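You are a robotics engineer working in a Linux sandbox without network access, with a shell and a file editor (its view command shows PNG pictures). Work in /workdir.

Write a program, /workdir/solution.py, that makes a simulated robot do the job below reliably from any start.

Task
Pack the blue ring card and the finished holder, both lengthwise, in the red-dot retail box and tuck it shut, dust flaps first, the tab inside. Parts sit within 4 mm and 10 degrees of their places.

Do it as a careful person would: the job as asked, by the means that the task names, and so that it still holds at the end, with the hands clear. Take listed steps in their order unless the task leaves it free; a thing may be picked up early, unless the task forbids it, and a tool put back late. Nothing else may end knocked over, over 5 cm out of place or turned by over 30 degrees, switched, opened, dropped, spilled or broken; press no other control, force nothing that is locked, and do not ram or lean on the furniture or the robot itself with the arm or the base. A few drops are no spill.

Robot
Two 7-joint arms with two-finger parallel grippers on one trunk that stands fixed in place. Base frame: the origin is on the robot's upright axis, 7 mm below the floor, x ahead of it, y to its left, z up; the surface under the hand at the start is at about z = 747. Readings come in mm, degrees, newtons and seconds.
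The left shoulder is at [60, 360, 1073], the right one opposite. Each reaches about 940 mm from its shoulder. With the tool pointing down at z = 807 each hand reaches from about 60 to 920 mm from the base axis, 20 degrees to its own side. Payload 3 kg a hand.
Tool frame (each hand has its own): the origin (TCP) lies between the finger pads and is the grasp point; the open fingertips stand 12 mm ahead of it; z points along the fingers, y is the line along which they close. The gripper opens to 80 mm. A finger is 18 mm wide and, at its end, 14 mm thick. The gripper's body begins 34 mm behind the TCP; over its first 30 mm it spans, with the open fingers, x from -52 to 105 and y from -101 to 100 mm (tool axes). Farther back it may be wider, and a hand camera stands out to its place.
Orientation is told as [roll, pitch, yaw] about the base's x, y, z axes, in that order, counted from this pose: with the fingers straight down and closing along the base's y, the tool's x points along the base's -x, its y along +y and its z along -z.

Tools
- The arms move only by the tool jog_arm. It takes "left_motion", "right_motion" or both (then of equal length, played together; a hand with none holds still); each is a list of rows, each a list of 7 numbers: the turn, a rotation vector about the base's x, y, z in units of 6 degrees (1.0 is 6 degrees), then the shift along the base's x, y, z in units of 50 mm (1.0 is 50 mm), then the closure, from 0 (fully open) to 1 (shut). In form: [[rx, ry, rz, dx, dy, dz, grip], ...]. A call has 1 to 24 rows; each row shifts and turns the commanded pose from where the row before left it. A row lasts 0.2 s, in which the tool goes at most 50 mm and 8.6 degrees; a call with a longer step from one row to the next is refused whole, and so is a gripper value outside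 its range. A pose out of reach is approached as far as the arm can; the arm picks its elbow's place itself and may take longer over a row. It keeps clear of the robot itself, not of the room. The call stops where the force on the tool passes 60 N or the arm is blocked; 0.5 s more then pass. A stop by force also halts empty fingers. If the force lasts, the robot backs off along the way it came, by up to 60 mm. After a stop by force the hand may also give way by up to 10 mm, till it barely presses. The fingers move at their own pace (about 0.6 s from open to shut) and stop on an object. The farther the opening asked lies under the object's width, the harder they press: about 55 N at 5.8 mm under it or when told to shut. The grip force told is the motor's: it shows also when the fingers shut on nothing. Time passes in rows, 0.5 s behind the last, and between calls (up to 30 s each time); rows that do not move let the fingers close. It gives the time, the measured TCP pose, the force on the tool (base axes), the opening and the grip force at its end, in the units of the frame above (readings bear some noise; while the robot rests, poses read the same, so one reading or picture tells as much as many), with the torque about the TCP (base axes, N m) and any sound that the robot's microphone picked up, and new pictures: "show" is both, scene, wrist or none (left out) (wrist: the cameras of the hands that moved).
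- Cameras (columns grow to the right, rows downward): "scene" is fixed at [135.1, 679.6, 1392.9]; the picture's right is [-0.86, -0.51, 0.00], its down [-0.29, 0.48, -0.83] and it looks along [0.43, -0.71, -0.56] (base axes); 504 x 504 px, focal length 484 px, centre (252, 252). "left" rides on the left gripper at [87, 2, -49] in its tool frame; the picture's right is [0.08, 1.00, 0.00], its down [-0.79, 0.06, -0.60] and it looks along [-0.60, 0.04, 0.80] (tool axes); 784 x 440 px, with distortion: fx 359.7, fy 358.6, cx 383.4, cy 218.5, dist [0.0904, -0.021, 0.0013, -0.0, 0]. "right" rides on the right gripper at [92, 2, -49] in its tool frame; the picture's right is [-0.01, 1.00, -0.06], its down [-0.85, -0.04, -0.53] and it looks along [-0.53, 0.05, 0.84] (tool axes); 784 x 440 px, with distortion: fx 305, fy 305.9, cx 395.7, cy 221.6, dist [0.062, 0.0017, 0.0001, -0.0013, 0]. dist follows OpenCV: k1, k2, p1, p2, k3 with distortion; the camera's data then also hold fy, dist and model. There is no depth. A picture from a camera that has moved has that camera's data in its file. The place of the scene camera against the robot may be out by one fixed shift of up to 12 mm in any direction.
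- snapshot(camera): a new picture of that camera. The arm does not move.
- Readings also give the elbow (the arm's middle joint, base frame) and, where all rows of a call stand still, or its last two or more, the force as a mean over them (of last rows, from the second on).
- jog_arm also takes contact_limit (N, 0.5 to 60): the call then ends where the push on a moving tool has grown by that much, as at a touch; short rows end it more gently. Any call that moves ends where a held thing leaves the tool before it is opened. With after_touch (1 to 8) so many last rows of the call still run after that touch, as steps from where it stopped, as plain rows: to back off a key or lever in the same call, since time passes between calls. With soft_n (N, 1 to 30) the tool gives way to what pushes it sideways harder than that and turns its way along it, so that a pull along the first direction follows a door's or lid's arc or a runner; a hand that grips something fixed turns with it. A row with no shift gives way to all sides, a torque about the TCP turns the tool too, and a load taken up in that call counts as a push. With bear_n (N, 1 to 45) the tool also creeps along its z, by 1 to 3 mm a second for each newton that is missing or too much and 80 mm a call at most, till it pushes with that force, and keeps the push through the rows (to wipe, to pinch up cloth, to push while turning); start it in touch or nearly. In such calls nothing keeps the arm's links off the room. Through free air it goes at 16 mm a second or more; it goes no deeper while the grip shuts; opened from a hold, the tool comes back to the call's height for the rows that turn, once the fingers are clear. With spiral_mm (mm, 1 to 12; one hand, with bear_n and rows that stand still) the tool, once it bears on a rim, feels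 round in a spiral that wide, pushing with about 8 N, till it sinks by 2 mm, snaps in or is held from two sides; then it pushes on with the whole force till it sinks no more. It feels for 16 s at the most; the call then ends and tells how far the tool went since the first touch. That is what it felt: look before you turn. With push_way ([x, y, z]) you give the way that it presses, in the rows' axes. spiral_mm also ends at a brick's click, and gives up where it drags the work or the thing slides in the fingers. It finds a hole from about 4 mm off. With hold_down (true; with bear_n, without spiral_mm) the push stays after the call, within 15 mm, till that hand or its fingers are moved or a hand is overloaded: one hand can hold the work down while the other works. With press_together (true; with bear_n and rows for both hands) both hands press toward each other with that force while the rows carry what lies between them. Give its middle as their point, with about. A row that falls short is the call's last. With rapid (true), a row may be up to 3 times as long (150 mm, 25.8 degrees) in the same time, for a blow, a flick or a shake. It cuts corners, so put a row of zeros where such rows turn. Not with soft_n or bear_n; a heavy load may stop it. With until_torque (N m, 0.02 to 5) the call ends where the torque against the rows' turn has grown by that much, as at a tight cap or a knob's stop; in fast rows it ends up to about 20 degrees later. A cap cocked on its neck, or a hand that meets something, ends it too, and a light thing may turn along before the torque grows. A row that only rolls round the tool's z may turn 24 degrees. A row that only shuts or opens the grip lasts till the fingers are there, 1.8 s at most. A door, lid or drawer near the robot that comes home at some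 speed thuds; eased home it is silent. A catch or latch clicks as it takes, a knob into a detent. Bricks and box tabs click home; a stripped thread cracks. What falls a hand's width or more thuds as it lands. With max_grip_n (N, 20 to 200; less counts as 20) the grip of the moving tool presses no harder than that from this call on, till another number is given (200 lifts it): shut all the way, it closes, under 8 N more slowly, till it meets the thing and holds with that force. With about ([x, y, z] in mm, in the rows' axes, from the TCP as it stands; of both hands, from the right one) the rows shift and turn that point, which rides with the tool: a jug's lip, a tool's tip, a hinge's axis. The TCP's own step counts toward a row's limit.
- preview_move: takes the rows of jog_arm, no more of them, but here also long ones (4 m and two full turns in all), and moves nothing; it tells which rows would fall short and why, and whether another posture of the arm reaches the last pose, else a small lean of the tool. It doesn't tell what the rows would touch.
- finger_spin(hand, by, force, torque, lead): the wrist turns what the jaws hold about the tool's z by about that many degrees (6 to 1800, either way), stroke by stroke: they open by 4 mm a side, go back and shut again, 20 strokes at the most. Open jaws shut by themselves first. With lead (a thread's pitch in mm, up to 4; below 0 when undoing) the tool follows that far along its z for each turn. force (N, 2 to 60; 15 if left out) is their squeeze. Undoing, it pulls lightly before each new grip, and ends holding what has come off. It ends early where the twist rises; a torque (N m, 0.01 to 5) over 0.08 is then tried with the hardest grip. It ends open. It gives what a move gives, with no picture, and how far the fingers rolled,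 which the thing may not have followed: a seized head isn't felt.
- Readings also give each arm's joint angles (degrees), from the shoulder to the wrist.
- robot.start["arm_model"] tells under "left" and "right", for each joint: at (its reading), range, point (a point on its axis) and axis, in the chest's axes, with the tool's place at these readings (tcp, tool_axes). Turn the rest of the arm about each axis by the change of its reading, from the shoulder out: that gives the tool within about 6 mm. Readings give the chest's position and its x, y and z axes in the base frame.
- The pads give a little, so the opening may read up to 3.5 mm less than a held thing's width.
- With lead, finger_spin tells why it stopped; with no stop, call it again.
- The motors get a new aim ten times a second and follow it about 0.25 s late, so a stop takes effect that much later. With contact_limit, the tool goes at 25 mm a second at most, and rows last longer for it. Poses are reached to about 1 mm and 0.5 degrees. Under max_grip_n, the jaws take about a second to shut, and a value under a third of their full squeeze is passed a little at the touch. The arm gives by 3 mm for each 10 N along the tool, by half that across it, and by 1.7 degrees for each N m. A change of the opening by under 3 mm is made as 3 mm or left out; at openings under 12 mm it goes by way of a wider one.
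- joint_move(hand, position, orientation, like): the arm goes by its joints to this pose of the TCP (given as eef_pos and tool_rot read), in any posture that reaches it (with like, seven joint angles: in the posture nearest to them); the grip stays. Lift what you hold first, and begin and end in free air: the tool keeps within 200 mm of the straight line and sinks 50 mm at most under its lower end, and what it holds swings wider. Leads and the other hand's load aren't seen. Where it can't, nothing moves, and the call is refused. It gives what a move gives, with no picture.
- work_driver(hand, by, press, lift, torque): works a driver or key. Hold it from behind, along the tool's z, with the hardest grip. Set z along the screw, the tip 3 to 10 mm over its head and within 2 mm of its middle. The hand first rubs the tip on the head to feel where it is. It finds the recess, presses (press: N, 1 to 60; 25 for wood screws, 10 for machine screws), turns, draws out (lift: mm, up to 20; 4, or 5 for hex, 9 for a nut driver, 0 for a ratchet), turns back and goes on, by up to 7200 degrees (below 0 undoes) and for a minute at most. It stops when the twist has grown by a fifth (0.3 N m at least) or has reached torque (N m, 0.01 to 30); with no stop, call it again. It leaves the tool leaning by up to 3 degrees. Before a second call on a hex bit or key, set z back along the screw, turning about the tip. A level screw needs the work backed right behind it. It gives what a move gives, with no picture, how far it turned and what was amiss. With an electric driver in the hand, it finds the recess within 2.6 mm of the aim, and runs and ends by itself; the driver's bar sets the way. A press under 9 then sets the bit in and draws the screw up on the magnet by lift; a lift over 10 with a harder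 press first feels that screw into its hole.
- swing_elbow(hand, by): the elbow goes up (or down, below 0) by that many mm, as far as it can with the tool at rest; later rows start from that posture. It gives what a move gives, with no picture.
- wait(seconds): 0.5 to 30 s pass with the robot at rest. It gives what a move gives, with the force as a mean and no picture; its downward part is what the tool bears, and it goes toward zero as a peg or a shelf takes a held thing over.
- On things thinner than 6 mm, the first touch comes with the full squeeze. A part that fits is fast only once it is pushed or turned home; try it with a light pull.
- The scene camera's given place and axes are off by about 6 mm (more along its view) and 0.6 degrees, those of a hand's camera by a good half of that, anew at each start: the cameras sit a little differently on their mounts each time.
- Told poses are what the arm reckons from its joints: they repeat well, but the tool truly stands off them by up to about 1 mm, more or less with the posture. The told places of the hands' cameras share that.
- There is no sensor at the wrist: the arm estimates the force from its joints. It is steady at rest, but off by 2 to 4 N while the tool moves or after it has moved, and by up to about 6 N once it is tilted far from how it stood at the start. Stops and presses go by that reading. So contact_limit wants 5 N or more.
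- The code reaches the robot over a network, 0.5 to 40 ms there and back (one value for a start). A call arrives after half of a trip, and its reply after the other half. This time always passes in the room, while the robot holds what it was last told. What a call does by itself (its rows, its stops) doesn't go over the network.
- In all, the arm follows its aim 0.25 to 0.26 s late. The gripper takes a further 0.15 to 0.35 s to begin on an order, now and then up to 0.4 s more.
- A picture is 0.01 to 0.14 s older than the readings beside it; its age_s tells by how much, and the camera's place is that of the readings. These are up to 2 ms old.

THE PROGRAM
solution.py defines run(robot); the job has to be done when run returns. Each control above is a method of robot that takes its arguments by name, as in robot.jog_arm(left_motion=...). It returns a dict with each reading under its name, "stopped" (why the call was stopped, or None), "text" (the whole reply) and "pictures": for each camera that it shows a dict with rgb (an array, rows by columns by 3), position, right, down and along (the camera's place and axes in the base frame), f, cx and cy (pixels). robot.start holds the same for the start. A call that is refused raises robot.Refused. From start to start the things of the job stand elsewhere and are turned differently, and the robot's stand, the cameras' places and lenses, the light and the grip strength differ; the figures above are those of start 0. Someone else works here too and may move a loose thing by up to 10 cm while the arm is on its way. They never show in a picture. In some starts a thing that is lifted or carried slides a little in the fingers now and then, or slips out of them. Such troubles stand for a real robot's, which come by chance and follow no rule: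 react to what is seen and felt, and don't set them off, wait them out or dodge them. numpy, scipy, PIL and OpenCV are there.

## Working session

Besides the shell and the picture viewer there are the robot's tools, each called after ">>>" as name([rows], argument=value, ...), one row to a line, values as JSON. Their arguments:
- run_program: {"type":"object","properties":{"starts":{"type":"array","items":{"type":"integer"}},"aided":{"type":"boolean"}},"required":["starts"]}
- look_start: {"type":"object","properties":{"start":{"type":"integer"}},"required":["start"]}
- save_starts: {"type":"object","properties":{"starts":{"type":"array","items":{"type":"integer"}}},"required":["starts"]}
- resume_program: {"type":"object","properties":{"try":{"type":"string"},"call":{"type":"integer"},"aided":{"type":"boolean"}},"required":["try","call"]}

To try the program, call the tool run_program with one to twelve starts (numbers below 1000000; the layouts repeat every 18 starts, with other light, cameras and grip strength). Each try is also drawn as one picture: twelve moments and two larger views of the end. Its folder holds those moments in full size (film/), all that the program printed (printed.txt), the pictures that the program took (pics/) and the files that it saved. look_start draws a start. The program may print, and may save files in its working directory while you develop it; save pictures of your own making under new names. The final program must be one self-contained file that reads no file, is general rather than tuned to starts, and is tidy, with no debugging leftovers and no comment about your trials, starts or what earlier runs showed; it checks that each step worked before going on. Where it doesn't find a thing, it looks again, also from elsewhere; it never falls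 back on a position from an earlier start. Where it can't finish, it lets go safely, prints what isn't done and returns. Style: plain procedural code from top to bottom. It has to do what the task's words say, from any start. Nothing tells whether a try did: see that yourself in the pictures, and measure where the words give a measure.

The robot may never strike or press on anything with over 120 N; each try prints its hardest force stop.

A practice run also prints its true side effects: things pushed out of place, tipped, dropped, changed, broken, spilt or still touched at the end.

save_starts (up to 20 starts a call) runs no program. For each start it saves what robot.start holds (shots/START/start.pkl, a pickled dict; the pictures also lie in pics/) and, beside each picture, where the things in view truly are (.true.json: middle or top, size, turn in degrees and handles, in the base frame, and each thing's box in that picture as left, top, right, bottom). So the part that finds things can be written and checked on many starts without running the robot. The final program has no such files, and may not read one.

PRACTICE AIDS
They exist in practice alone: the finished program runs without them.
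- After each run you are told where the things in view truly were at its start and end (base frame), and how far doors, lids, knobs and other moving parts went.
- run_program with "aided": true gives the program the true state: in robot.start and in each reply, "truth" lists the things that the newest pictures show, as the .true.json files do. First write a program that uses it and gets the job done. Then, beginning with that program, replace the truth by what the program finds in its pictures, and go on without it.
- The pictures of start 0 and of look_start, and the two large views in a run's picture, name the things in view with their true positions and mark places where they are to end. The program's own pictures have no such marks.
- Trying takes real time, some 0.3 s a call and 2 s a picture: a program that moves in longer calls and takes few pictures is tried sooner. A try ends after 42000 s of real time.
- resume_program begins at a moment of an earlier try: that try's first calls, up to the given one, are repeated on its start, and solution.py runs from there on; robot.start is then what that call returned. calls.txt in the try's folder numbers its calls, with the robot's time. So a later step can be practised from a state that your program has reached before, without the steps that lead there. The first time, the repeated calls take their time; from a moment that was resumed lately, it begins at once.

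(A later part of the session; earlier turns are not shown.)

```bash
cd /workdir && ls -la . src dev runs | head -100 && cat src/a_head.py src/b_models.py src/c_fit.py
```

```text
.:
total 76
drwxr-xr-x  8 agent agent  4096 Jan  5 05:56 .
drwxr-xr-x 22 root  root   4096 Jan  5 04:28 ..
drwxr-xr-x  2 agent agent  4096 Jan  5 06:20 dev
drwxr-xr-x  2 agent agent  4096 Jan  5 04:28 pics
drwxr-xr-x 30 agent agent  4096 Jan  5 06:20 runs
drwxr-xr-x 20 agent agent  4096 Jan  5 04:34 shots
-rw-r--r--  1 agent agent 37633 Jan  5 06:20 solution.py
drwxr-xr-x  2 agent agent  4096 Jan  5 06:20 src
drwxr-xr-x  3 agent agent  4096 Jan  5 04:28 start0

dev:
total 140
drwxr-xr-x 2 agent agent 4096 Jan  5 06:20 .
drwxr-xr-x 8 agent agent 4096 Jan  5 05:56 ..
-rw-r--r-- 1 agent agent 2028 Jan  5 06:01 ba.py
-rw-r--r-- 1 agent agent 2596 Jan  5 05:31 base.py
-rwxr-xr-x 1 agent agent  205 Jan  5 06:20 build.sh
-rw-r--r-- 1 agent agent  809 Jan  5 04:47 cam.py
-rw-r--r-- 1 agent agent 1281 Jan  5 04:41 e1.py
-rw-r--r-- 1 agent agent 1581 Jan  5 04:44 e2.py
-rw-r--r-- 1 agent agent  964 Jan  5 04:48 e3.py
-rw-r--r-- 1 agent agent 1159 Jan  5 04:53 e4.py
-rw-r--r-- 1 agent agent 1890 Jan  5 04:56 e5.py
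-rw-r--r-- 1 agent agent 2255 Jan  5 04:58 e6.py
-rw-r--r-- 1 agent agent 4097 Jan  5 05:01 e7.py
-rw-r--r-- 1 agent agent 6650 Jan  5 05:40 e8.py
-rw-r--r-- 1 agent agent 1915 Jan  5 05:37 e9.py
-rw-r--r-- 1 agent agent  661 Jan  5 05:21 frames.py
-rw-r--r-- 1 agent agent 1380 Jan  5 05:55 fz.py
-rw-r--r-- 1 agent agent 3542 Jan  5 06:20 lab.py
-rw-r--r-- 1 agent agent  446 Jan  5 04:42 mont.py
-rw-r--r-- 1 agent agent 2231 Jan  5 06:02 mounts.pkl
-rw-r--r-- 1 agent agent 1591 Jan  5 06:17 mounts_f.pkl
-rw-r--r-- 1 agent agent 1031 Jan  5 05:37 rel.py
-rw-r--r-- 1 agent agent  693 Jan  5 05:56 t1.py
-rw-r--r-- 1 agent agent 2042 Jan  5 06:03 t2.py
-rw-r--r-- 1 agent agent 1054 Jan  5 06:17 t3.py
-rw-r--r-- 1 agent agent  592 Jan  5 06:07 t4.py
-rw-r--r-- 1 agent agent  709 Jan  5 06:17 t5.py
-rw-r--r-- 1 agent agent  632 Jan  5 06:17 t6.py
-rw-r--r-- 1 agent agent  867 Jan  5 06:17 t7.py
-rw-r--r-- 1 agent agent  677 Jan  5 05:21 table.py
-rw-r--r-- 1 agent agent  767 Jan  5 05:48 vw.py
-rw-r--r-- 1 agent agent 3879 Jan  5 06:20 wrap.py
-rw-r--r-- 1 agent agent  801 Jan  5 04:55 zoom.py

runs:
total 120
drwxr-xr-x 30 agent agent 4096 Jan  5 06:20 .
drwxr-xr-x  8 agent agent 4096 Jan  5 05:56 ..
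drwxr-xr-x  4 agent agent 4096 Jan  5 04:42 002_start0
drwxr-xr-x  4 agent agent 4096 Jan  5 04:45 003_start0
drwxr-xr-x  4 agent agent 4096 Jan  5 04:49 004_start0
drwxr-xr-x  4 agent agent 4096 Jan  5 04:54 005_start0
drwxr-xr-x  4 agent agent 4096 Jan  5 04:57 006_start0
drwxr-xr-x  4 agent agent 4096 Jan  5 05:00 007_start0
drwxr-xr-x  4 agent agent 4096 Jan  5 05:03 008_start0
drwxr-xr-x  4 agent agent 4096 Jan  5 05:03 008_start1
drwxr-xr-x  4 agent agent 4096 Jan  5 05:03 008_start3
drwxr-xr-x  4 agent agent 4096 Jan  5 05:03 008_start7
drwxr-xr-x  4 agent agent 4096 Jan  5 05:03 008_start8
drwxr-xr-x  3 agent agent 4096 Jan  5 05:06 009_start7
drwxr-xr-x  4 agent agent 4096 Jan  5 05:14 010_start0
drwxr-xr-x  4 agent agent 4096 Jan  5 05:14 010_start7
drwxr-xr-x  4 agent agent 4096 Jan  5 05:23 011_start7
drwxr-xr-x  4 agent agent 4096 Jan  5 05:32 012_start7
drwxr-xr-x  4 agent agent 4096 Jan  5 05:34 013_start0
drwxr-xr-x  4 agent agent 4096 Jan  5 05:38 014_start7
drwxr-xr-x  4 agent agent 4096 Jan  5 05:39 015_start0
drwxr-xr-x  4 agent agent 4096 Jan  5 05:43 016_start19
drwxr-xr-x  4 agent agent 4096 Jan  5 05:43 016_start20
drwxr-xr-x  4 agent agent 4096 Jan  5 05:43 016_start21
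drwxr-xr-x  4 agent agent 4096 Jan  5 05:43 016_start22
drwxr-xr-x  4 agent agent 4096 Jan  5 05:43 016_start23
drwxr-xr-x  4 agent agent 4096 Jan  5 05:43 016_start24
drwxr-xr-x  4 agent agent 4096 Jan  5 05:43 016_start26
drwxr-xr-x  4 agent agent 4096 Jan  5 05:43 016_start27
drwxr-xr-x  4 agent agent 4096 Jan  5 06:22 017_start28

src:
total 48
drwxr-xr-x 2 agent agent  4096 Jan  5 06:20 .
drwxr-xr-x 8 agent agent  4096 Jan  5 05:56 ..
-rw-r--r-- 1 agent agent  2516 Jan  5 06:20 a_head.py
-rw-r--r-- 1 agent agent  4086 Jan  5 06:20 b_models.py
-rw-r--r-- 1 agent agent  6970 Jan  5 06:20 c_fit.py
-rw-r--r-- 1 agent agent  3650 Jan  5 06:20 d_move.py
-rw-r--r-- 1 agent agent  5154 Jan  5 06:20 e_find.py
-rw-r--r-- 1 agent agent 11378 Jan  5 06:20 f_job.py
"""Pack the ring card and the holder into the red-dot retail box and tuck it shut.

Box frame: origin in the middle of the rim, x towards the lid's hinge, y along
the box to the left, z up.  Sizes are nominal millimetres; every frame carries
the scale that the cameras measured.
"""
from collections import namedtuple
from itertools import combinations
from types import SimpleNamespace

import cv2
import numpy as np
from scipy.spatial.transform import Rotation

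Frame = namedtuple("Frame", "origin axes scale")
View = namedtuple("View", "origin axes lens dist rgb levels")
Part = namedtuple("Part", "name hand colour top rise model face grips hang place lean release")

X, Y, Z = np.eye(3)
HERE = Frame(np.zeros(3), np.eye(3), 1.0)
SIDE = {"left": 1, "right": -1}
OTHER = {"left": "right", "right": "left"}
TOOL_DOWN = np.diag([-1.0, 1.0, -1.0])
BRIGHT, DARK, ANY = np.ones(3) / 3, -np.ones(3) / 3, np.zeros(3)
RED, GREEN, BLUE = np.array([[1.0, -1.0, 0.0], [-1.0, 0.7, 0.0], [-1.0, -0.4, 1.0]])
DOT_PLACE = np.array([-12.5, -67.3, -13.5])
HINGE = (11.8, 0, 0.5)
TIP = 12.0  # how far the fingertips stand ahead of the TCP
TUCK_GAP = 56
BOX_GIVE = 5.5  # how far the rim, the pad and the arms give while the tab is bent


class Trouble(Exception):
    """A step could not be done."""


# ---------------------------------------------------------------- geometry

def turn(axis, degrees):
    return Rotation.from_rotvec(np.multiply(axis, degrees), degrees=True).as_matrix()


def at(frame, x, y, z):
    """The base point that lies at these true millimetres in a frame."""
    return frame.origin + frame.axes @ [x, y, z]


def within(frame, point):
    return (point - frame.origin) @ frame.axes


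def subframe(frame, x, y, z, axes=np.eye(3)):
    """A frame at these nominal millimetres in another one."""
    origin = frame.origin + frame.scale * frame.axes @ [x, y, z]
    return Frame(origin, frame.axes @ axes, frame.scale)


def relative(frame, inner):
    """Express inner (a frame or a view) in a frame's axes."""
    return inner._replace(origin=within(frame, inner.origin), axes=frame.axes.T @ inner.axes)


def carried(frame, inner):
    """The opposite of relative."""
    return inner._replace(origin=at(frame, *inner.origin), axes=frame.axes @ inner.axes)


def tool_pose(frame, x, y, z, yaw, pitch=0):
    return carried(frame, Frame(np.array([x, y, z]), turn(Z, yaw) @ turn(Y, pitch) @ TOOL_DOWN, 1.0))


def heading(frame):
    return np.degrees(np.arctan2(frame.axes[1, 0], frame.axes[0, 0]))


# ------------------------------------------------------------- edge models
# A model is a list of short edges [start, end, normal, colour].  Each bounds a
# face with that outward normal, which lies to its left as seen from outside
# and stands out from its surroundings by that colour.

def edges(points, normal, colour):
    model = []
        stops = np.linspace(a, b, 2 + int(np.linalg.norm(np.subtract(b, a)) / 20))
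        model += [[p, q, normal, colour] for p, q in zip(stops, stops[1:])]
    return model


def strip(a, b, normal, width, colour):
    """The two long sides of a narrow face that runs from a to b."""
    side = np.cross(normal, np.subtract(b, a))
    side = side * width / 2 / np.linalg.norm(side)
    return edges([a - side, b - side], normal, colour) + edges([b + side, a + side], normal, colour)


def arc(x, y, z, radius, first, last, count):
    angles = np.radians(np.linspace(first, last, count + 1))
    return [np.array([x, y + radius * np.cos(a), z + radius * np.sin(a)]) for a in angles]


def mirrored(model, axis):
    flip = 1 - 2 * axis
    return [[b * flip, a * flip, normal * flip, colour] for a, b, normal, colour in model]


def top_face(x, y, z, colour):
    """A level rectangle of these half sizes."""
    return edges([(x, -y, z), (x, y, z), (-x, y, z), (-x, -y, z), (x, -y, z)], Z, colour)


def uprights(x, y, top, bottom, colour):
    """The four upright edges of a block of these half sizes."""
    corner = (edges([(-x, y, top), (-x, y, bottom)], -X, colour)
              + edges([(-x, y, bottom), (-x, y, top)], Y, colour))
    side = corner + mirrored(corner, Y)
    return side + mirrored(side, X)


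def pad_model(gap):
    """The ends of the black finger pads, in the tool frame."""
    y = gap / 2
    pad = (edges([(9, y + 9.5, -2), (9, y + 9.5, 3), (9, y + 9.5, 7.5)], X, DARK)
           + edges([(9, y + 8.5, 9.5), (9, y + 5, 9.5), (9, y + 2, 9.5)], X, DARK))
    return pad + mirrored(pad, Y)


PALLET = top_face(157, 307, 0, GREEN)
FRONT_RIM = strip((-11.7, -80, 0), (-11.7, 80, 0), Z, 1.3, BRIGHT)
RED_DOT = edges(arc(*DOT_PLACE, 6.5, 360, 0, 8), -X, RED)
BOX = FRONT_RIM + RED_DOT + uprights(12.5, 82.5, -3, -80, ANY)

CARD = top_face(2.5, 78, 0, BLUE) + uprights(2.5, 78, -3, -75, BLUE)
CARD_FACE = edges([(-2.5, 78, -20), (-2.5, 78, -100), (-2.5, -78, -100), (-2.5, -78, -20)], -X, BLUE)

DISC_TOP = arc(0, -45, 0, 27.5, 45, 135, 4)
HOLDER_TOP = (strip((0.5, -19, 10.5), (0.5, 20, 10.5), Z, 4.7, BRIGHT)
              + strip((0.5, 29, 21.5), (0.5, 67, 21.5), Z, 4.7, BRIGHT)
              + [edge for a, b in zip(DISC_TOP, DISC_TOP[1:])
                 for edge in strip(a, b, np.cross(b - a, X) / np.linalg.norm(b - a), 5.7, BRIGHT)])
HOLDER_FACE = (edges(arc(-2.85, -45, 0, 25, 360, 0, 14), -X, DARK)
               + edges(arc(-2.85, -45, 0, 16, 0, 360, 10), -X, DARK)
               + edges([(-2.85, 70, 16.5), (-2.85, 70, -16.5), (-2.85, 32.5, -16.5),
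                        (-2.85, 32.5, 16.5), (-2.85, 70, 16.5)], -X, DARK))

# Lid, tab and flap stand along z of a frame on their hinge.
TAB_TIP = strip((0, -66, 34.3), (0, 66, 34.3), Z, 1.3, BRIGHT)
LID = strip((0.4, -78, 11.2), (0.4, 78, 11.2), X, 22.8, BRIGHT)
FLAP = edges([(0.4, 10.5, 3), (0.4, 3, 18), (0.4, -6, 18), (0.4, -7, 3)], X, BRIGHT)

# top: height of the standing part's top edge against the rim; rise: that edge over its frame;
# grips: where it may be taken; hang: how far it hangs under the hand; place: its x in the box;
# lean: how it is let go, so that it lands without sliding or falling forward;
# release: the lowest height at which the fingers stay off the lid.
PARTS = (
    Part("ring card", "right", BLUE, top=-25, rise=0, model=CARD, face=CARD_FACE,
         grips=((0, -2), (-30, -2), (30, -2)), hang=100, place=7.0,
         lean=turn(Y, -1.0), release=31),
    Part("holder", "left", BRIGHT, top=-82, rise=17, model=HOLDER_TOP + HOLDER_FACE, face=HOLDER_FACE,
         grips=((-39, 26), (42, 20)), hang=62, place=-0.5,
         lean=turn(Y, -1.0) @ turn(X, -4.3), release=25),
)


# ------------------------------------------------------------------ vision

def project(view, points):
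    local = (points - view.origin) @ view.axes
    depth = np.maximum(local[..., 2], 1.0)
    x, y = np.clip(local[..., 0] / depth, -2, 2), np.clip(local[..., 1] / depth, -2, 2)
    k1, k2, p1, p2, k3 = view.dist
    r2 = np.minimum(x * x + y * y, 2.5)
    gain = 1 + r2 * (k1 + r2 * (k2 + r2 * k3))
    u = x * gain + 2 * p1 * x * y + p2 * (r2 + 2 * x * x)
    v = y * gain + 2 * p2 * x * y + p1 * (r2 + 2 * y * y)
    return np.stack([u, v], -1) * np.diag(view.lens)[:2] + view.lens[:2, 2]


def sample(image, pixels):
    """Image values at a 2-D array of pixels; NaN outside the picture."""
    return cv2.remap(image, pixels.astype(np.float32), None, cv2.INTER_LINEAR,
                     borderMode=cv2.BORDER_CONSTANT, borderValue=(np.nan,) * 3)


def make_view(picture):
    rgb = picture["rgb"].astype(np.float32)
    rgb /= rgb.mean()
    lens = np.array([[picture["f"], 0, picture["cx"]],
                     [0, picture.get("fy", picture["f"]), picture["cy"]], [0, 0, 1.0]])
    return View(np.array(picture["position"], float),
                np.column_stack([picture[key] for key in ("right", "down", "along")]),
                lens, np.array(picture.get("dist", np.zeros(5)), float), rgb,
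                {blur: cv2.GaussianBlur(rgb, (0, 0), 0.8 * blur) for blur in (1, 2, 4)})


def blank_fingers(view, tool, gap):
    for side in (1, -1):
        corners = [at(tool, x, side * (gap / 2 + y), z) for x in (-11, 11)
                   for y, z in ((-2, 14), (17, 14), (-2, -9), (30, -30))]
        hull = cv2.convexHull(project(view, np.array(corners)).astype(np.int32))
        for image in view.levels.values():
            cv2.fillConvexPoly(image, hull, (np.nan,) * 3)


def contrasts(view, model, origins, matrices, blur):
    """The contrast across each edge in each pose; NaN where it can't be seen."""
    start, end, normal, colour = np.transpose(model, (1, 0, 2))
    placed = np.stack([start, end])[:, None] @ matrices.transpose(0, 2, 1) + origins[:, None]
    sight = view.origin - placed[0]
    facing = ((normal @ matrices.transpose(0, 2, 1)) * sight).sum(-1) / np.linalg.norm(sight, axis=-1)
    a, b = project(view, placed)
    across = (b - a)[..., ::-1] * [1, -1]
    across *= blur / (np.linalg.norm(across, axis=-1, keepdims=True) + 1e-6)
    image = view.levels[blur]
    spots = [a + share * (b - a) for share in (0.1, 0.3, 0.5, 0.7, 0.9)]
    step = np.mean([sample(image, p + across) - sample(image, p - across) for p in spots], 0)
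    contrast = np.where(colour.any(1), (step * colour).sum(-1), 0.5 * np.abs(step).mean(-1))
    return np.where(np.median(facing, 0) > 0.08, contrast, np.nan)


def fit(views, model, guess, shift=(0, 0, 0), tilt=(0, 0, 0), grow=0.0, blurs=(4, 2, 1), seeds=600):
    """Fit a model within these ranges (mm and degrees, in its own axes) of a guess.

    A cloud of poses is drawn again and again round its best members.  Gives
    the frame and its support: 1 where all visible edges are sharp, 0 for none.
    """
    model, ranges = np.array(model, float), np.array([*shift, *tilt, grow], float)
    rng = np.random.default_rng(0)

    def poses(cloud):
        change = np.clip(cloud, -1, 1) * ranges
        axes = guess.axes @ Rotation.from_rotvec(change[:, 3:6], degrees=True).as_matrix()
        return guess.origin + change[:, :3] @ guess.axes.T, axes, guess.scale * (1 + change[:, 6])

    def evidence(cloud, blur):
        origins, axes, scales = poses(cloud)
        return np.hstack([contrasts(v, model, origins, axes * scales[:, None, None], blur) for v in views])

    cloud = rng.uniform(-1, 1, (seeds, 7))
    for blur in blurs:
        for _ in range(16 if blur == blurs[-1] else 6):
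            votes = np.arcsinh(evidence(cloud, blur) / 0.05)
            usual = np.nansum(votes, 0) / np.maximum(np.isfinite(votes).sum(0), 1)
            scores = np.where(np.isfinite(votes), votes, usual).sum(1)
            best = cloud[np.argsort(-scores)[:30]]
            a, b, c = best[rng.integers(0, 30, (3, 120))]
            cloud = np.vstack([best, np.clip(a + 0.7 * (b - c), -1, 1)])
    found = evidence(best[:1], blurs[-1])
    frame = Frame(*(values[0] for values in poses(best[:1])))
    return frame, np.nansum(np.tanh(found / 0.08)) / max(np.isfinite(found).sum(), len(model) / 4)


def red_rays(view):
    """Sight lines to the small red spots of a picture."""
    red, green, blue = np.moveaxis(view.levels[1], 2, 0)
    mask = (red > 1.5 * green) & (red > 1.25 * blue) & (red > 0.35)
    _, _, stats, centres = cv2.connectedComponentsWithStats(mask.astype(np.uint8))
    rays = []
    for area, centre in zip(stats[1:, cv2.CC_STAT_AREA], centres[1:]):
        if 5 < area < 1500:
            ray = view.axes @ [*cv2.undistortPoints(centre, view.lens, view.dist).ravel(), 1]
            rays.append((view.origin, ray / np.linalg.norm(ray)))
    return rays


def red_points(views):
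    """Places where sight lines to red spots from two pictures meet."""
    points = []
    for (a, u), (b, v) in combinations([ray for view in views for ray in red_rays(view)], 2):
        reach = np.linalg.lstsq(np.column_stack([u, -v]), b - a, rcond=None)[0]
        p, q = a + reach[0] * u, b + reach[1] * v
        if 100 < reach.min() and reach.max() < 800 and np.linalg.norm(p - q) < 6:
            points.append((p + q) / 2)
    places = []
    while points and len(places) < 5:
        near = np.linalg.norm(np.array(points) - np.array(points)[:, None], axis=2) < 15
        group = near[near.sum(1).argmax()]
        places.append(np.median(np.array(points)[group], 0))
        points = list(np.array(points)[~group])
    return places


def likely_lines(views, box, height, colour):
    """Frames on the best straight streaks of a colour at one height round the box."""
    x, y = np.mgrid[-320:200:2.0, -440:440:2.0]
    level = np.stack([x, y, np.full_like(x, height)], -1)
    maps = [sample(v.levels[1], project(v, box.origin + box.scale * level @ box.axes.T)) @ colour
            for v in views]
    shared = np.nan_to_num(np.fmin.reduce(maps))
    shared = cv2.morphologyEx(shared, cv2.MORPH_TOPHAT, np.ones((21, 21)))
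    shared[(np.abs(x - 12) < 32) & (np.abs(y) < 90)] = 0
    u, v = np.mgrid[-70:71:2.0, -70:71:2.0]
    headings, answers = np.arange(-90, 90, 4), []
    for angle in np.radians(headings):
        across = (u * np.cos(angle) + v * np.sin(angle)) / 4
        ridge = (1 - across ** 2) * np.exp(-across ** 2 / 2) * (np.hypot(u, v) < 70)
        answers.append(cv2.filter2D(np.sqrt(shared), -1, ridge))
    strength, lines = np.max(answers, 0), []
    for _ in range(4):
        cell = np.unravel_index(strength.argmax(), x.shape)
        angle = headings[np.argmax([answer[cell] for answer in answers])]
        lines.append(subframe(box, *level[cell], turn(Z, angle)))
        strength[np.hypot(x - x[cell], y - y[cell]) < 50] = 0
    return lines
```

```bash
cd /workdir && cat src/d_move.py src/e_find.py
```

```text
# ------------------------------------------------------------------ motion

def tool(rig, hand):
    turned = Rotation.from_euler("xyz", rig.reply[hand + "_tool_rot"], degrees=True).as_matrix()
    return Frame(np.array(rig.reply[hand + "_eef_pos"], float), turned @ TOOL_DOWN, 1.0)


def move(rig, hand, *poses, step=40, gap=None, rest=0, **options):
    """Go through poses by at most step mm a row, then stand still for rest rows."""
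    if gap is not None:
        rig.gap[hand] = gap
    rows = []
    for pose in poses:
        spin = Rotation.from_matrix(pose.axes @ rig.aim[hand].axes.T).as_rotvec(degrees=True)
        shift = pose.origin - rig.aim[hand].origin
        count = 1 + int(max(np.linalg.norm(shift) / step, np.linalg.norm(spin) / 8))
        rows += [[*(spin / 6 / count), *(shift / 50 / count)]] * count
        rig.aim[hand] = pose
    rows = [[float(v) for v in (*row, 1 - rig.gap[hand] / 80)] for row in rows + [[0] * 6] * rest]
    for first in range(0, len(rows), 24):
        rig.reply = rig.robot.jog_arm(**{hand + "_motion": rows[first:first + 24]}, **options)
        if rig.reply["stopped"]:
            rig.aim[hand] = tool(rig, hand)
            raise Trouble(rig.reply["stopped"])


def settle(rig, hand, pose, **options):
    """Go to a pose and take out what the arm falls short by."""
    move(rig, hand, pose, rest=1, **options)
    if np.linalg.norm(tool(rig, hand).origin - pose.origin) > 6:
        raise Trouble(f"the {hand} hand can't reach its place")
    move(rig, hand, carried(pose, relative(tool(rig, hand), pose)), rest=1)


def raised(pose, height):
    return pose._replace(origin=pose.origin + height * Z)


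def travel(rig, hand, pose, height, **options):
    """Go to a pose by way of a base height, turning the wrist the way that it can."""
    start, middle = rig.aim[hand], 180 - 50 * SIDE[hand]
    a, b = ((heading(p) - middle + 180) % 360 for p in (start, pose))
    up, over = (raised(p, max(height - p.origin[2], 0)) for p in (start, pose))
    halfway = Frame((up.origin + over.origin) / 2, turn(Z, (b - a) / 2) @ start.axes, 1.0)
    move(rig, hand, up, halfway, over, pose, **options)


def park(rig, hand, box):
    travel(rig, hand, tool_pose(box, -90, 320 * SIDE[hand], 170, -60 * SIDE[hand]), box.origin[2] + 80)


def holding(rig, hand):
    return 1.5 < rig.reply[hand + "_finger_gap"] < 8 and rig.gap[hand] == 0


def photograph(rig, hand, poses, gap=56):
    """Take a picture at each pose.  Gives (picture, tool pose, finger gap) for each."""
    shots = []
    travel(rig, hand, poses[0], poses[0].origin[2])
    for pose in poses:
        move(rig, hand, pose, gap=gap, rest=2 if gap == rig.gap[hand] else 6)
        picture = rig.robot.snapshot(camera=hand)["pictures"][hand]
        shots.append((picture, tool(rig, hand), rig.reply[hand + "_finger_gap"]))
    return shots


def develop(rig, hand, shots):
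    """Views from the camera's true place, without the hand's own fingers."""
    views = []
    for picture, pose, gap in shots:
        views.append(carried(pose, relative(rig.mount[hand], relative(pose, make_view(picture)))))
        blank_fingers(views[-1], pose, gap)
    return views


def look(rig, hand, poses, gap=56):
    return develop(rig, hand, photograph(rig, hand, poses, gap))


def survey_poses(hand, middle):
    return [tool_pose(middle, x, y * SIDE[hand], 225, 0, 10)
            for x, y in ((-170, 110), (-90, 190), (-170, 280))]


def look_across(rig, hand, box, places, height=75):
    """Look along the box from over these x."""
    return look(rig, hand, [tool_pose(box, x, 12 * SIDE[hand], height, -90 * SIDE[hand]) for x in places])


# ---------------------------------------------------------- finding things

def mount_by_fingers(rig, hand, shots):
    """Correct where the camera sits by where it sees the finger pads."""
    views = [relative(pose, make_view(picture)) for picture, pose, _ in shots]
    mount, support = fit(views, pad_model(shots[-1][2]), rig.mount[hand],
                         shift=(12, 8, 14), tilt=(0, 0, 2), seeds=4000)
    if support > 0.5:
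        rig.mount[hand] = mount
    return support > 0.5


def mount_by_pallet(rig, hand, shots, pallet):
    """Turn the camera till it sees the pallet level.  Gives the pallet's scale."""
    seen, _ = fit(develop(rig, hand, shots), PALLET, pallet, shift=(8, 8, 8), tilt=(1.5,) * 3, grow=0.02)
    slope = Rotation.from_rotvec(np.cross(Z, seen.axes[:, 2]) @ shots[0][1].axes).as_matrix()
    rig.mount[hand] = rig.mount[hand]._replace(axes=rig.mount[hand].axes @ slope)
    mount_by_fingers(rig, hand, shots)
    return seen.scale


def box_at_dot(views, dot):
    guess = Frame(dot - 0.97 * DOT_PLACE, np.eye(3), 0.97)
    box, _ = fit(views, BOX, guess, shift=(25, 12, 6), tilt=(0, 0, 20), grow=0.1, seeds=3000)
    pallet, support = fit(views, PALLET, subframe(box, -40, 0, -125),
                          shift=(8, 8, 10), tilt=(0, 0, 3), grow=0.06, seeds=1500)
    return pallet, support


def find_box(rig):
    """Search the bench with both hands, and calibrate their cameras on the way."""
    for x, y in ((530, 0), (450, 60), (620, -60), (530, 170), (530, -170)):
        middle = Frame(np.array([x, y, 880.0]), np.eye(3), 1.0)
        for hand in SIDE:
            travel(rig, hand, survey_poses(hand, middle)[-1], 1080)
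        shots = {hand: photograph(rig, hand, survey_poses(hand, middle)) for hand in SIDE}
        if not all([mount_by_fingers(rig, hand, shots[hand]) for hand in SIDE]):
            continue
        views = [view for hand in SIDE for view in develop(rig, hand, shots[hand])]
        for dot in red_points(views):
            pallet, support = box_at_dot(views, dot)
            if support > 0.5:
                scale = np.mean([mount_by_pallet(rig, hand, shots[hand], pallet) for hand in SIDE])
                return subframe(pallet._replace(scale=scale), 40, 0, 125)
    raise Trouble("the red-dot box was not found")


def measure_box(rig, hand, box):
    """The box as this hand sees it from close by, and the views."""
    for _ in range(3):
        views = look_across(rig, hand, box, (-90, 0, 45))
        found, support = fit(views, BOX, box, shift=(6, 6, 6), tilt=(0, 0, 2.5), seeds=1500)
        if support > 0.45:
            return found, views
        box = find_box(rig)
    raise Trouble("the box could not be measured")


def fit_standing(views, part, guess, reach):
    """Fit a part that stands on its edge, either way round."""
    return max((fit(views, part.model, subframe(guess, 0, 0, 0, turn(Z, way)),
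                    shift=(reach, 2 * reach, 4), tilt=(3.5, 0, reach), seeds=2500) for way in (0, 180)),
               key=lambda result: result[1])


def find_part(rig, part, box):
    """Search for a standing part and measure it from close by."""
    side = SIDE[part.hand]
    for x, y in ((70, 0), (0, 90), (170, 40), (70, -110)):
        views = look(rig, part.hand, survey_poses(part.hand, subframe(box, x, y * side, -70)))
        guesses = [fit_standing(views, part, subframe(line, 0, 0, -part.rise), 12)
                   for line in likely_lines(views, box, part.top, part.colour)]
        guess, support = max(guesses, key=lambda result: result[1])
        if support < 0.35:
            continue
        level = Frame(guess.origin, turn(Z, (heading(guess) + 90 - 30 * side) % 180 - 90 + 30 * side), 1.0)
        height = box.origin[2] + 65 - guess.origin[2]
        views = look(rig, part.hand, [tool_pose(level, x, 10 * side, height, -90 * side) for x in (-70, 0, 70)])
        found, support = fit_standing(views, part, guess, 6)
        if support > 0.5:
            return found
    raise Trouble(f"the {part.name} was not found standing")


def tilt_about_hinge(views, model, hinge, first, last, play):
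    """The angle of a leaf from shut, searched between first and last."""
    guess = subframe(hinge, 0, 0, 0, turn(Y, (first + last) / 2 - 90))
    leaf, support = fit(views, model, guess, shift=play, tilt=(0, (last - first) / 2, 0),
                        blurs=(1,), seeds=3000)
    x, _, z = leaf.axes[:, 2] @ hinge.axes
    return leaf, np.degrees(np.arctan2(z, -x)), support


def find_tab(views, box):
    """The tab's tip in the box frame, or None where it isn't standing free."""
    leaf, _, support = tilt_about_hinge(views, TAB_TIP, subframe(box, *HINGE), 35, 165, (0, 0, 2.5))
    return within(box, subframe(leaf, 0, 0, 34.3).origin) if support > 0.4 else None


def lid_angle(rig, box):
    """How far a lid with its tab inside stands open; None if the tab is out."""
    views = look_across(rig, "left", box, (-70, 35))
    _, angle, support = tilt_about_hinge(views, LID, subframe(box, *HINGE), -5, 40, (2.5, 0, 2.5))
    return angle if support > 0.6 and angle < 33 and find_tab(views, box) is None else None
```

```bash
cd /workdir && cat src/f_job.py; cat dev/wrap.py dev/build.sh
```

```text
# --------------------------------------------------------- filling the box

def bend_lid_back(rig, box):
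    """Crease the lid backwards, so that it leaves room for the fingers."""
    for deeper in range(4):
        box, views = measure_box(rig, "right", box)
        tip = find_tab(views, box)
        if tip is not None and tip[0] > 28 * box.scale:
            return box
        path = [tool_pose(box, x, 0, z, 90) for x, z in
                ((-6, 60), (-6, 26), (8, 24), (24, 21), (32, 17), (32, 13 - deeper), (20, 25), (0, 45))]
        move(rig, "right", raised(path[0], 15), path[0], gap=1, rest=4)
        move(rig, "right", *path[1:6], step=6, rest=4)
        move(rig, "right", *path[6:], step=6)
    raise Trouble("the lid does not stay open")


def clearance(pose, box):
    """The distance between the hand's body or camera and the open box."""
    grid = np.mgrid[-13:38:10, -83:84:8.3, -60:31:10].reshape(3, -1).T
    points = within(pose, box.origin + grid @ box.axes.T)
    blocks = (((-33, -103, -140), (33, 103, -32)), ((-55, -35, -140), (115, 35, -28)))
    return min(np.linalg.norm(points - np.clip(points, *block), axis=1).min() for block in blocks)


def choose_grip(part, found, box):
    """The first grip that suits the wrist and keeps the hand off the box."""
    side, grips = SIDE[part.hand], []
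    for y, z in part.grips:
        spot = Frame(subframe(found, 0, y, z).origin, turn(Z, heading(found)), 1.0)
        grips += [tool_pose(spot, 0, 0, 0, yaw) for yaw in (-90 * side, 90 * side)
                  if abs((heading(found) + yaw + 50 * side + 180) % 360 - 180) < 145]
    return max(grips, key=lambda grip: min(clearance(grip, box), 8))


def pick(rig, part, box):
    """Take a part by its top edge.  Gives the grip, and the part in the tool frame."""
    hand = part.hand
    for _ in range(4):
        found = find_part(rig, part, box)
        if part.model is CARD and abs(heading(found)) > 90:
            found = subframe(found, 0, 0, 0, turn(Z, 180))
        grip = choose_grip(part, found, box)
        travel(rig, hand, raised(grip, 35), box.origin[2] + 65)
        views = look(rig, hand, [raised(grip, 35)], gap=30)
        again, support = fit(views, part.model, found, shift=(5, 0, 0), tilt=(0, 0, 3))
        if support < 0.45:
            continue
        grip = carried(again, relative(found, grip))
        settle(rig, hand, grip, step=10, contact_limit=10)
        move(rig, hand, gap=0, rest=1, max_grip_n=45)
        if holding(rig, hand):
            return grip, relative(grip, again)
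        move(rig, hand, gap=30, rest=4)
    raise Trouble(f"the {part.name} could not be gripped")


def measure_held(rig, part, held, box):
    """See with the other hand how the part hangs over the box, in the tool frame."""
    side = -SIDE[part.hand]
    for y, z in ((75, 130), (120, 160), (60, 100)):
        view, = look(rig, OTHER[part.hand], [tool_pose(box, -165, y * side, z, -y / 5 * side, -20)], gap=80)
        seen, box_support = fit([view], BOX, box, shift=(0, 6, 6))
        hand = tool(rig, part.hand)
        found, support = fit([carried(box, relative(seen, view))], part.face, carried(hand, held),
                             shift=(0, 16, 20), tilt=(18, 0, 0), seeds=3000)
        if support > 0.6 and box_support > 0.4:
            return relative(hand, found)
    raise Trouble(f"the {part.name} was not seen hanging over the box")


def pose_over_box(part, held, box, x, height):
    """The tool pose at this height which hangs the part lengthwise over the box's middle."""
    pose = carried(subframe(box, 0, 0, 0, part.lean), relative(held, HERE))
    return pose._replace(origin=at(box, x, within(box, pose.origin)[1], height))


def lower_into_box(rig, part, held, box):
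    hand, x = part.hand, part.place * box.scale - 1
    hover = part.hang + 36
    move(rig, hand, raised(rig.aim[hand], 40), step=15)
    travel(rig, hand, pose_over_box(part, held, box, x - 2, hover), box.origin[2] + hover + 15, step=30)
    held = measure_held(rig, part, held, box)
    move(rig, hand, pose_over_box(part, held, box, x - 2, hover),
         pose_over_box(part, held, box, x - 2, part.release + 15), step=12)
    settle(rig, hand, pose_over_box(part, held, box, x, part.release), step=8)
    if not holding(rig, hand):
        raise Trouble(f"the {part.name} slipped out of the fingers")
    move(rig, hand, gap=12.5, rest=7)
    move(rig, hand, raised(rig.aim[hand], 45), step=15)


def place_in_box(views, part, box):
    """Where the part's top edge lies across the box; None if it isn't inside."""
    if part.model is CARD:
        model, guess = strip((0, -50, 0), (0, 50, 0), Z, 5, BLUE), subframe(box, 0, 0, -23)
    else:
        model, guess = HOLDER_TOP, subframe(box, 0, 0, -97, turn(X, -3.3))
    found, support = fit(views[1:2], model, guess, shift=(9.5, 8, 0), tilt=(0, 0, 4), blurs=(2, 1))
    return within(box, found.origin)[0] if support > 0.4 else None


def pack(rig, part, box):
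    for _ in range(3):
        grip, held = pick(rig, part, box)
        try:
            lower_into_box(rig, part, held, box)
        except Trouble as trouble:
            print(f"Trying again: {trouble}")
            if holding(rig, part.hand):
                travel(rig, part.hand, raised(grip, 30), box.origin[2] + part.hang + 50, step=25)
                move(rig, part.hand, grip, step=5)
            move(rig, part.hand, gap=14, rest=5)
        park(rig, OTHER[part.hand], box)
        box, views = measure_box(rig, part.hand, box)
        if place_in_box(views, part, box) is not None:
            return box
    raise Trouble(f"the {part.name} is not in the box")


# -------------------------------------------------------- shutting the box

def fold_flap(rig, box, end):
    """Sweep the dust flap at one end inwards and crease it."""
    hinge = subframe(box, 0, 82 * end, 0, turn(Z, 90 * end))
    for deeper in range(3):
        path = [tool_pose(box, -1.5, end * (82.5 * box.scale + y), z + TIP, 0) for y, z in
                ((23, 45), (23, 8), (-3, 8), (-9, 3), (-19, 2), (-19, -1 - deeper))]
        travel(rig, "left", path[0], path[0].origin[2])
        move(rig, "left", gap=1, rest=1)
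        move(rig, "left", path[1], step=20)
        move(rig, "left", *path[2:], step=6, rest=4)
        move(rig, "left", raised(path[-1], 50), step=15)
        views = look(rig, "left", [tool_pose(box, 45, 85 * end, 70, 0)])
        model = mirrored(FLAP, Y) if end > 0 else FLAP
        _, angle, support = tilt_about_hinge(views, model, hinge, 0, 80, (0, 2, 0))
        if support > 0.5 and angle < 65:
            return
    raise Trouble("a dust flap does not stay folded")


def fence_box(rig, box):
    """Put the right fingers round the box's end without squeezing, so that it can't rock."""
    end = -82.5 * box.scale
    travel(rig, "right", tool_pose(box, 1, end - 60, 60, 90, -60), box.origin[2] + 100, gap=45)
    move(rig, "right", tool_pose(box, 1, end - 35, -5, 90, -60))
    settle(rig, "right", tool_pose(box, 1, end + 1, -24, 90, -60), step=10)
    move(rig, "right", gap=25 * box.scale + 2.5, rest=4)


def pad_edge(box, x, z):
    """The left tool pose that puts the front finger's inner tip edge here."""
    return tool_pose(box, x + TUCK_GAP / 2, 0, z + TIP, -90)


def stand_lid_up(rig, box, from_front):
    """Bring the lid upright with the insides of the fingers.  Gives the tab's tip."""
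    for further in (0, 2, 4):
        travel(rig, "left", pad_edge(box, -18, 50), box.origin[2] + 62, gap=TUCK_GAP)
        if from_front or further:
            move(rig, "left", pad_edge(box, -18, 18), pad_edge(box, 26, 18), step=5, rest=2)
            move(rig, "left", pad_edge(box, -8, 18), step=5)
        else:
            move(rig, "left", pad_edge(box, -8, 50), pad_edge(box, -8, 18), step=10)
        move(rig, "left", pad_edge(box, 7.5 - further - TUCK_GAP, 18), step=5, rest=1)
        move(rig, "left", pad_edge(box, -33, 18), pad_edge(box, -33, 50), step=8)
        tip = find_tab(look_across(rig, "left", box, (-70, 0, 45)), box)
        if tip is not None and 0 < tip[0] < 21:
            return tip
    raise Trouble("the lid does not stand upright")


def tuck_path(scale):
    """Where the pad's edge goes to curl the tab under the lid and lead it behind the front wall."""
    path = []
    for lid, tab in np.radians([(85, 85), (78, 102), (68, 113), (55, 116), (43, 117),
                                (32, 117), (25, 114), (19, 109)]):
        x = HINGE[0] - 22.4 * np.cos(lid) - 7 * np.cos(lid - tab)
        z = HINGE[2] + 22.4 * np.sin(lid) + 7 * np.sin(lid - tab)
        path.append((scale * x + BOX_GIVE, scale * z))
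    return path


def tuck_tab(rig, box):
    for attempt, lead in enumerate((0, 1.5, -1, 3, 0)):
        x, _, z = stand_lid_up(rig, box, from_front=attempt > 0)
        move(rig, "left", pad_edge(box, x + 5.3, z + 18))
        settle(rig, "left", pad_edge(box, x + 5.3, z + 4), step=8)
        path = [pad_edge(box, x + 5.3, z - 1)] + [pad_edge(box, u + lead, v) for u, v in tuck_path(box.scale)]
        move(rig, "left", *path, step=1.5, rest=2)
        move(rig, "left", pad_edge(box, -15, 3), step=0.8)
        move(rig, "left", pad_edge(box, -22, 12), pad_edge(box, -22, 45), step=6)
        if lid_angle(rig, box) is not None:
            return
    raise Trouble("the tab does not go inside")


def press_lid(rig, box):
    for depth in (0, 1.5, 3):
        move(rig, "left", pad_edge(box, 2, 45), pad_edge(box, 2, 15), step=20)
        move(rig, "left", pad_edge(box, 2, -depth), step=2, rest=2)
        move(rig, "left", pad_edge(box, 2, 45), step=8)
        angle = lid_angle(rig, box)
        if angle is None:
            break
        if angle < 5:
            return
    raise Trouble("the lid does not stay shut")


def let_go(rig):
    """Open each hand a little and draw it back along its fingers."""
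    for hand in SIDE:
        try:
            pose = rig.aim[hand] = tool(rig, hand)
            move(rig, hand, gap=min(rig.reply[hand + "_finger_gap"] + 14, 80), rest=5)
            back = pose._replace(origin=at(pose, 0, 0, -50))
            move(rig, hand, back, raised(back, 60), step=15)
        except (Trouble, rig.robot.Refused) as trouble:
            print(f"The {hand} hand could not draw back: {trouble}")


def run(robot):
    rig = SimpleNamespace(robot=robot, reply=robot.start, mount=dict.fromkeys(SIDE, HERE))
    rig.aim = {hand: tool(rig, hand) for hand in SIDE}
    rig.gap = {hand: min(robot.start[hand + "_finger_gap"], 80) for hand in SIDE}
    to_do = ["pack the ring card", "pack the holder", "fold the dust flaps", "tuck the box shut"]
    try:
        box = bend_lid_back(rig, find_box(rig))
        box = pack(rig, PARTS[0], box)
        to_do.pop(0)

        park(rig, "right", box)
        box, _ = measure_box(rig, "left", box)
        box = pack(rig, PARTS[1], box)
        to_do.pop(0)

        for end in (1, -1):
            fold_flap(rig, box, end)
        to_do.pop(0)

        park(rig, "left", box)
        fence_box(rig, measure_box(rig, "right", box)[0])
        box, _ = measure_box(rig, "left", box)
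        tuck_tab(rig, box)
        press_lid(rig, box)
        print("The card and the holder are packed, and the box is tucked shut.")
    except (Trouble, robot.Refused) as trouble:
        print(f"Stopped: {trouble}. Not done: {', '.join(to_do)}.")
    let_go(rig)


# ===================== practice wrapper: logging only =====================
import pickle, sys, time
np.set_printoptions(precision=1,suppress=True,linewidth=200)
_S=dict(T={},views=[],calls=0)
def _log(*a):
    with open('log.txt','a') as f: print(*a,file=f)
def _truth(r):
    t=r.get('truth')
    if isinstance(t,dict): t=t.get('things',t)
    if t: _S['T'].update({x['name']:x for x in t})
def _tbox():
    T=_S['T']; b=T['red-dot retail box']; l=T['red-dot retail box lid']; ax=l['axis']; s=T['packing pallet']['size'][0]/620
    A=turn(Z,0.5*(np.degrees(np.arctan2(-ax[0],ax[1]))+b['yaw']+90))
    return Frame(0.5*(np.array(b['centre'])+[0,0,62.5*s]+np.array(l['pivot'])-s*A@[11.8,0,0.5]),A,s)
def _state():
    T=_S['T']
    try: f=_tbox()
    except KeyError: return ''
    b=T['red-dot retail box']; out=f"box t{b['tilt']}"
    for n in('ring card','finished holder'):
        if n in T:
            d=(np.array(T[n]['centre'])-b['centre'])@f.axes; t=T[n]
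            out+=f" | {n.split()[1]} {d[0]:.1f},{d[1]:.1f},{d[2]:.0f} t{t['tilt']} y{(t['yaw']-b['yaw']+180)%360-180:.0f} h{t['foot_top_z'][1]-t['foot_top_z'][0]-(100 if 'card' in n else 56)*f.scale:.0f}"
    g=lambda n:T.get('red-dot retail box '+n,{}).get('now',-1)
    return out+f" | L{g('left dust flap'):.0f} R{g('right dust flap'):.0f} lid {g('lid'):.0f} tab {g('tuck tab'):.0f}"
def _stack(): 
    f=sys._getframe(2); n=[]
    while f and f.f_code.co_name!='_run0':
        if f.f_code.co_name[0] not in '_<' and f.f_code.co_name not in('look','photograph','run','look_across','move','travel','settle','run_path'): n.append(f.f_code.co_name)
        f=f.f_back
    return n
class _Robot:
    def __init__(s,r): s.r=r; s.start=r.start; s.Refused=r.Refused; _truth(r.start)
    def jog_arm(s,**k):
        r=s.r.jog_arm(**k); _truth(r); _S['calls']+=1; h='left' if 'left_motion' in k else 'right'; _S['r']=r
        with open('trace.txt','a') as f: print(_S['calls'],r['t'],(_stack()+['run'])[0],h[0],np.array(r[h+'_eef_pos']),np.array(r[h+'_tool_rot']),r[h+'_finger_gap'],np.array(r[h+'_contact_force']),_state(),r.get('heard',''),r['stopped'] or '',file=f)
        if r['stopped']: _log('STOPPED',_S['calls'],r['stopped'])
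        return {a:b for a,b in r.items() if a!='truth'}
    def snapshot(s,camera):
        r=s.r.snapshot(camera=camera); _truth(r); _S['calls']+=1; c=dict(r['pictures'][camera]); rgb=c.pop('rgb')
        _S['views'].append(dict(tag=_stack()[0],call=_S['calls'],hand=camera,cam=c,rgb=rgb,truth=dict(_S['T']),**{k:v for k,v in _S['r'].items() if k.endswith(('eef_pos','tool_rot','finger_gap'))}))
        return r
_fit=fit
def fit(views,model,guess,*a,**k):
    t=time.process_time(); f,q=_fit(views,model,guess,*a,**k); n=_stack(); e=''
    name=[a for a,b in globals().items() if b is model and a.isupper()]
    try:
        b=_tbox(); r=relative(b,f)
        if n[0]!='mount_by_fingers': e=f"{r.origin} {Rotation.from_matrix(r.axes).as_euler('xyz',degrees=True)} s{100*(f.scale/b.scale-1):.1f}"
    except KeyError: pass
    _log(' ',_S['calls'],'<'.join(n[:2]),*name,f'{q:.2f}',e or f"{f.origin} {Rotation.from_matrix(f.axes).as_euler('xyz',degrees=True)} {f.scale:.3f}",f'{time.process_time()-t:.1f}s')
    return f,q
def _wrap(n):
    g=globals()[n]
    def _w(*a,**k):
        if isinstance(a[0],SimpleNamespace): _S['rig']=a[0]
        r=g(*a,**k); _log(_S['calls'],n,np.round(r,1) if isinstance(r,(float,np.ndarray)) else '-' if r is None else '',_state()); return r
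    globals()[n]=_w
for _n in('bend_lid_back','pick','measure_held','lower_into_box','place_in_box','fold_flap','fence_box','stand_lid_up','lid_angle','let_go'): _wrap(_n)
_run0=run
def run(robot):
    try: _run0(_Robot(robot))
    finally:
        for v in _S['views']: v['mount']=tuple(_S['rig'].mount[v['hand']]) if 'rig' in _S else tuple(HERE)
        pickle.dump(_S['views'],open('views.pkl','wb'))
#!/bin/bash
# build.sh [clean]
cd /workdir; cat src/[a-z]_*.py > solution.py; [ "$1" = clean ] || cat dev/wrap.py >> solution.py; python -c "import runpy; runpy.run_path('solution.py')"; wc -l solution.py
```

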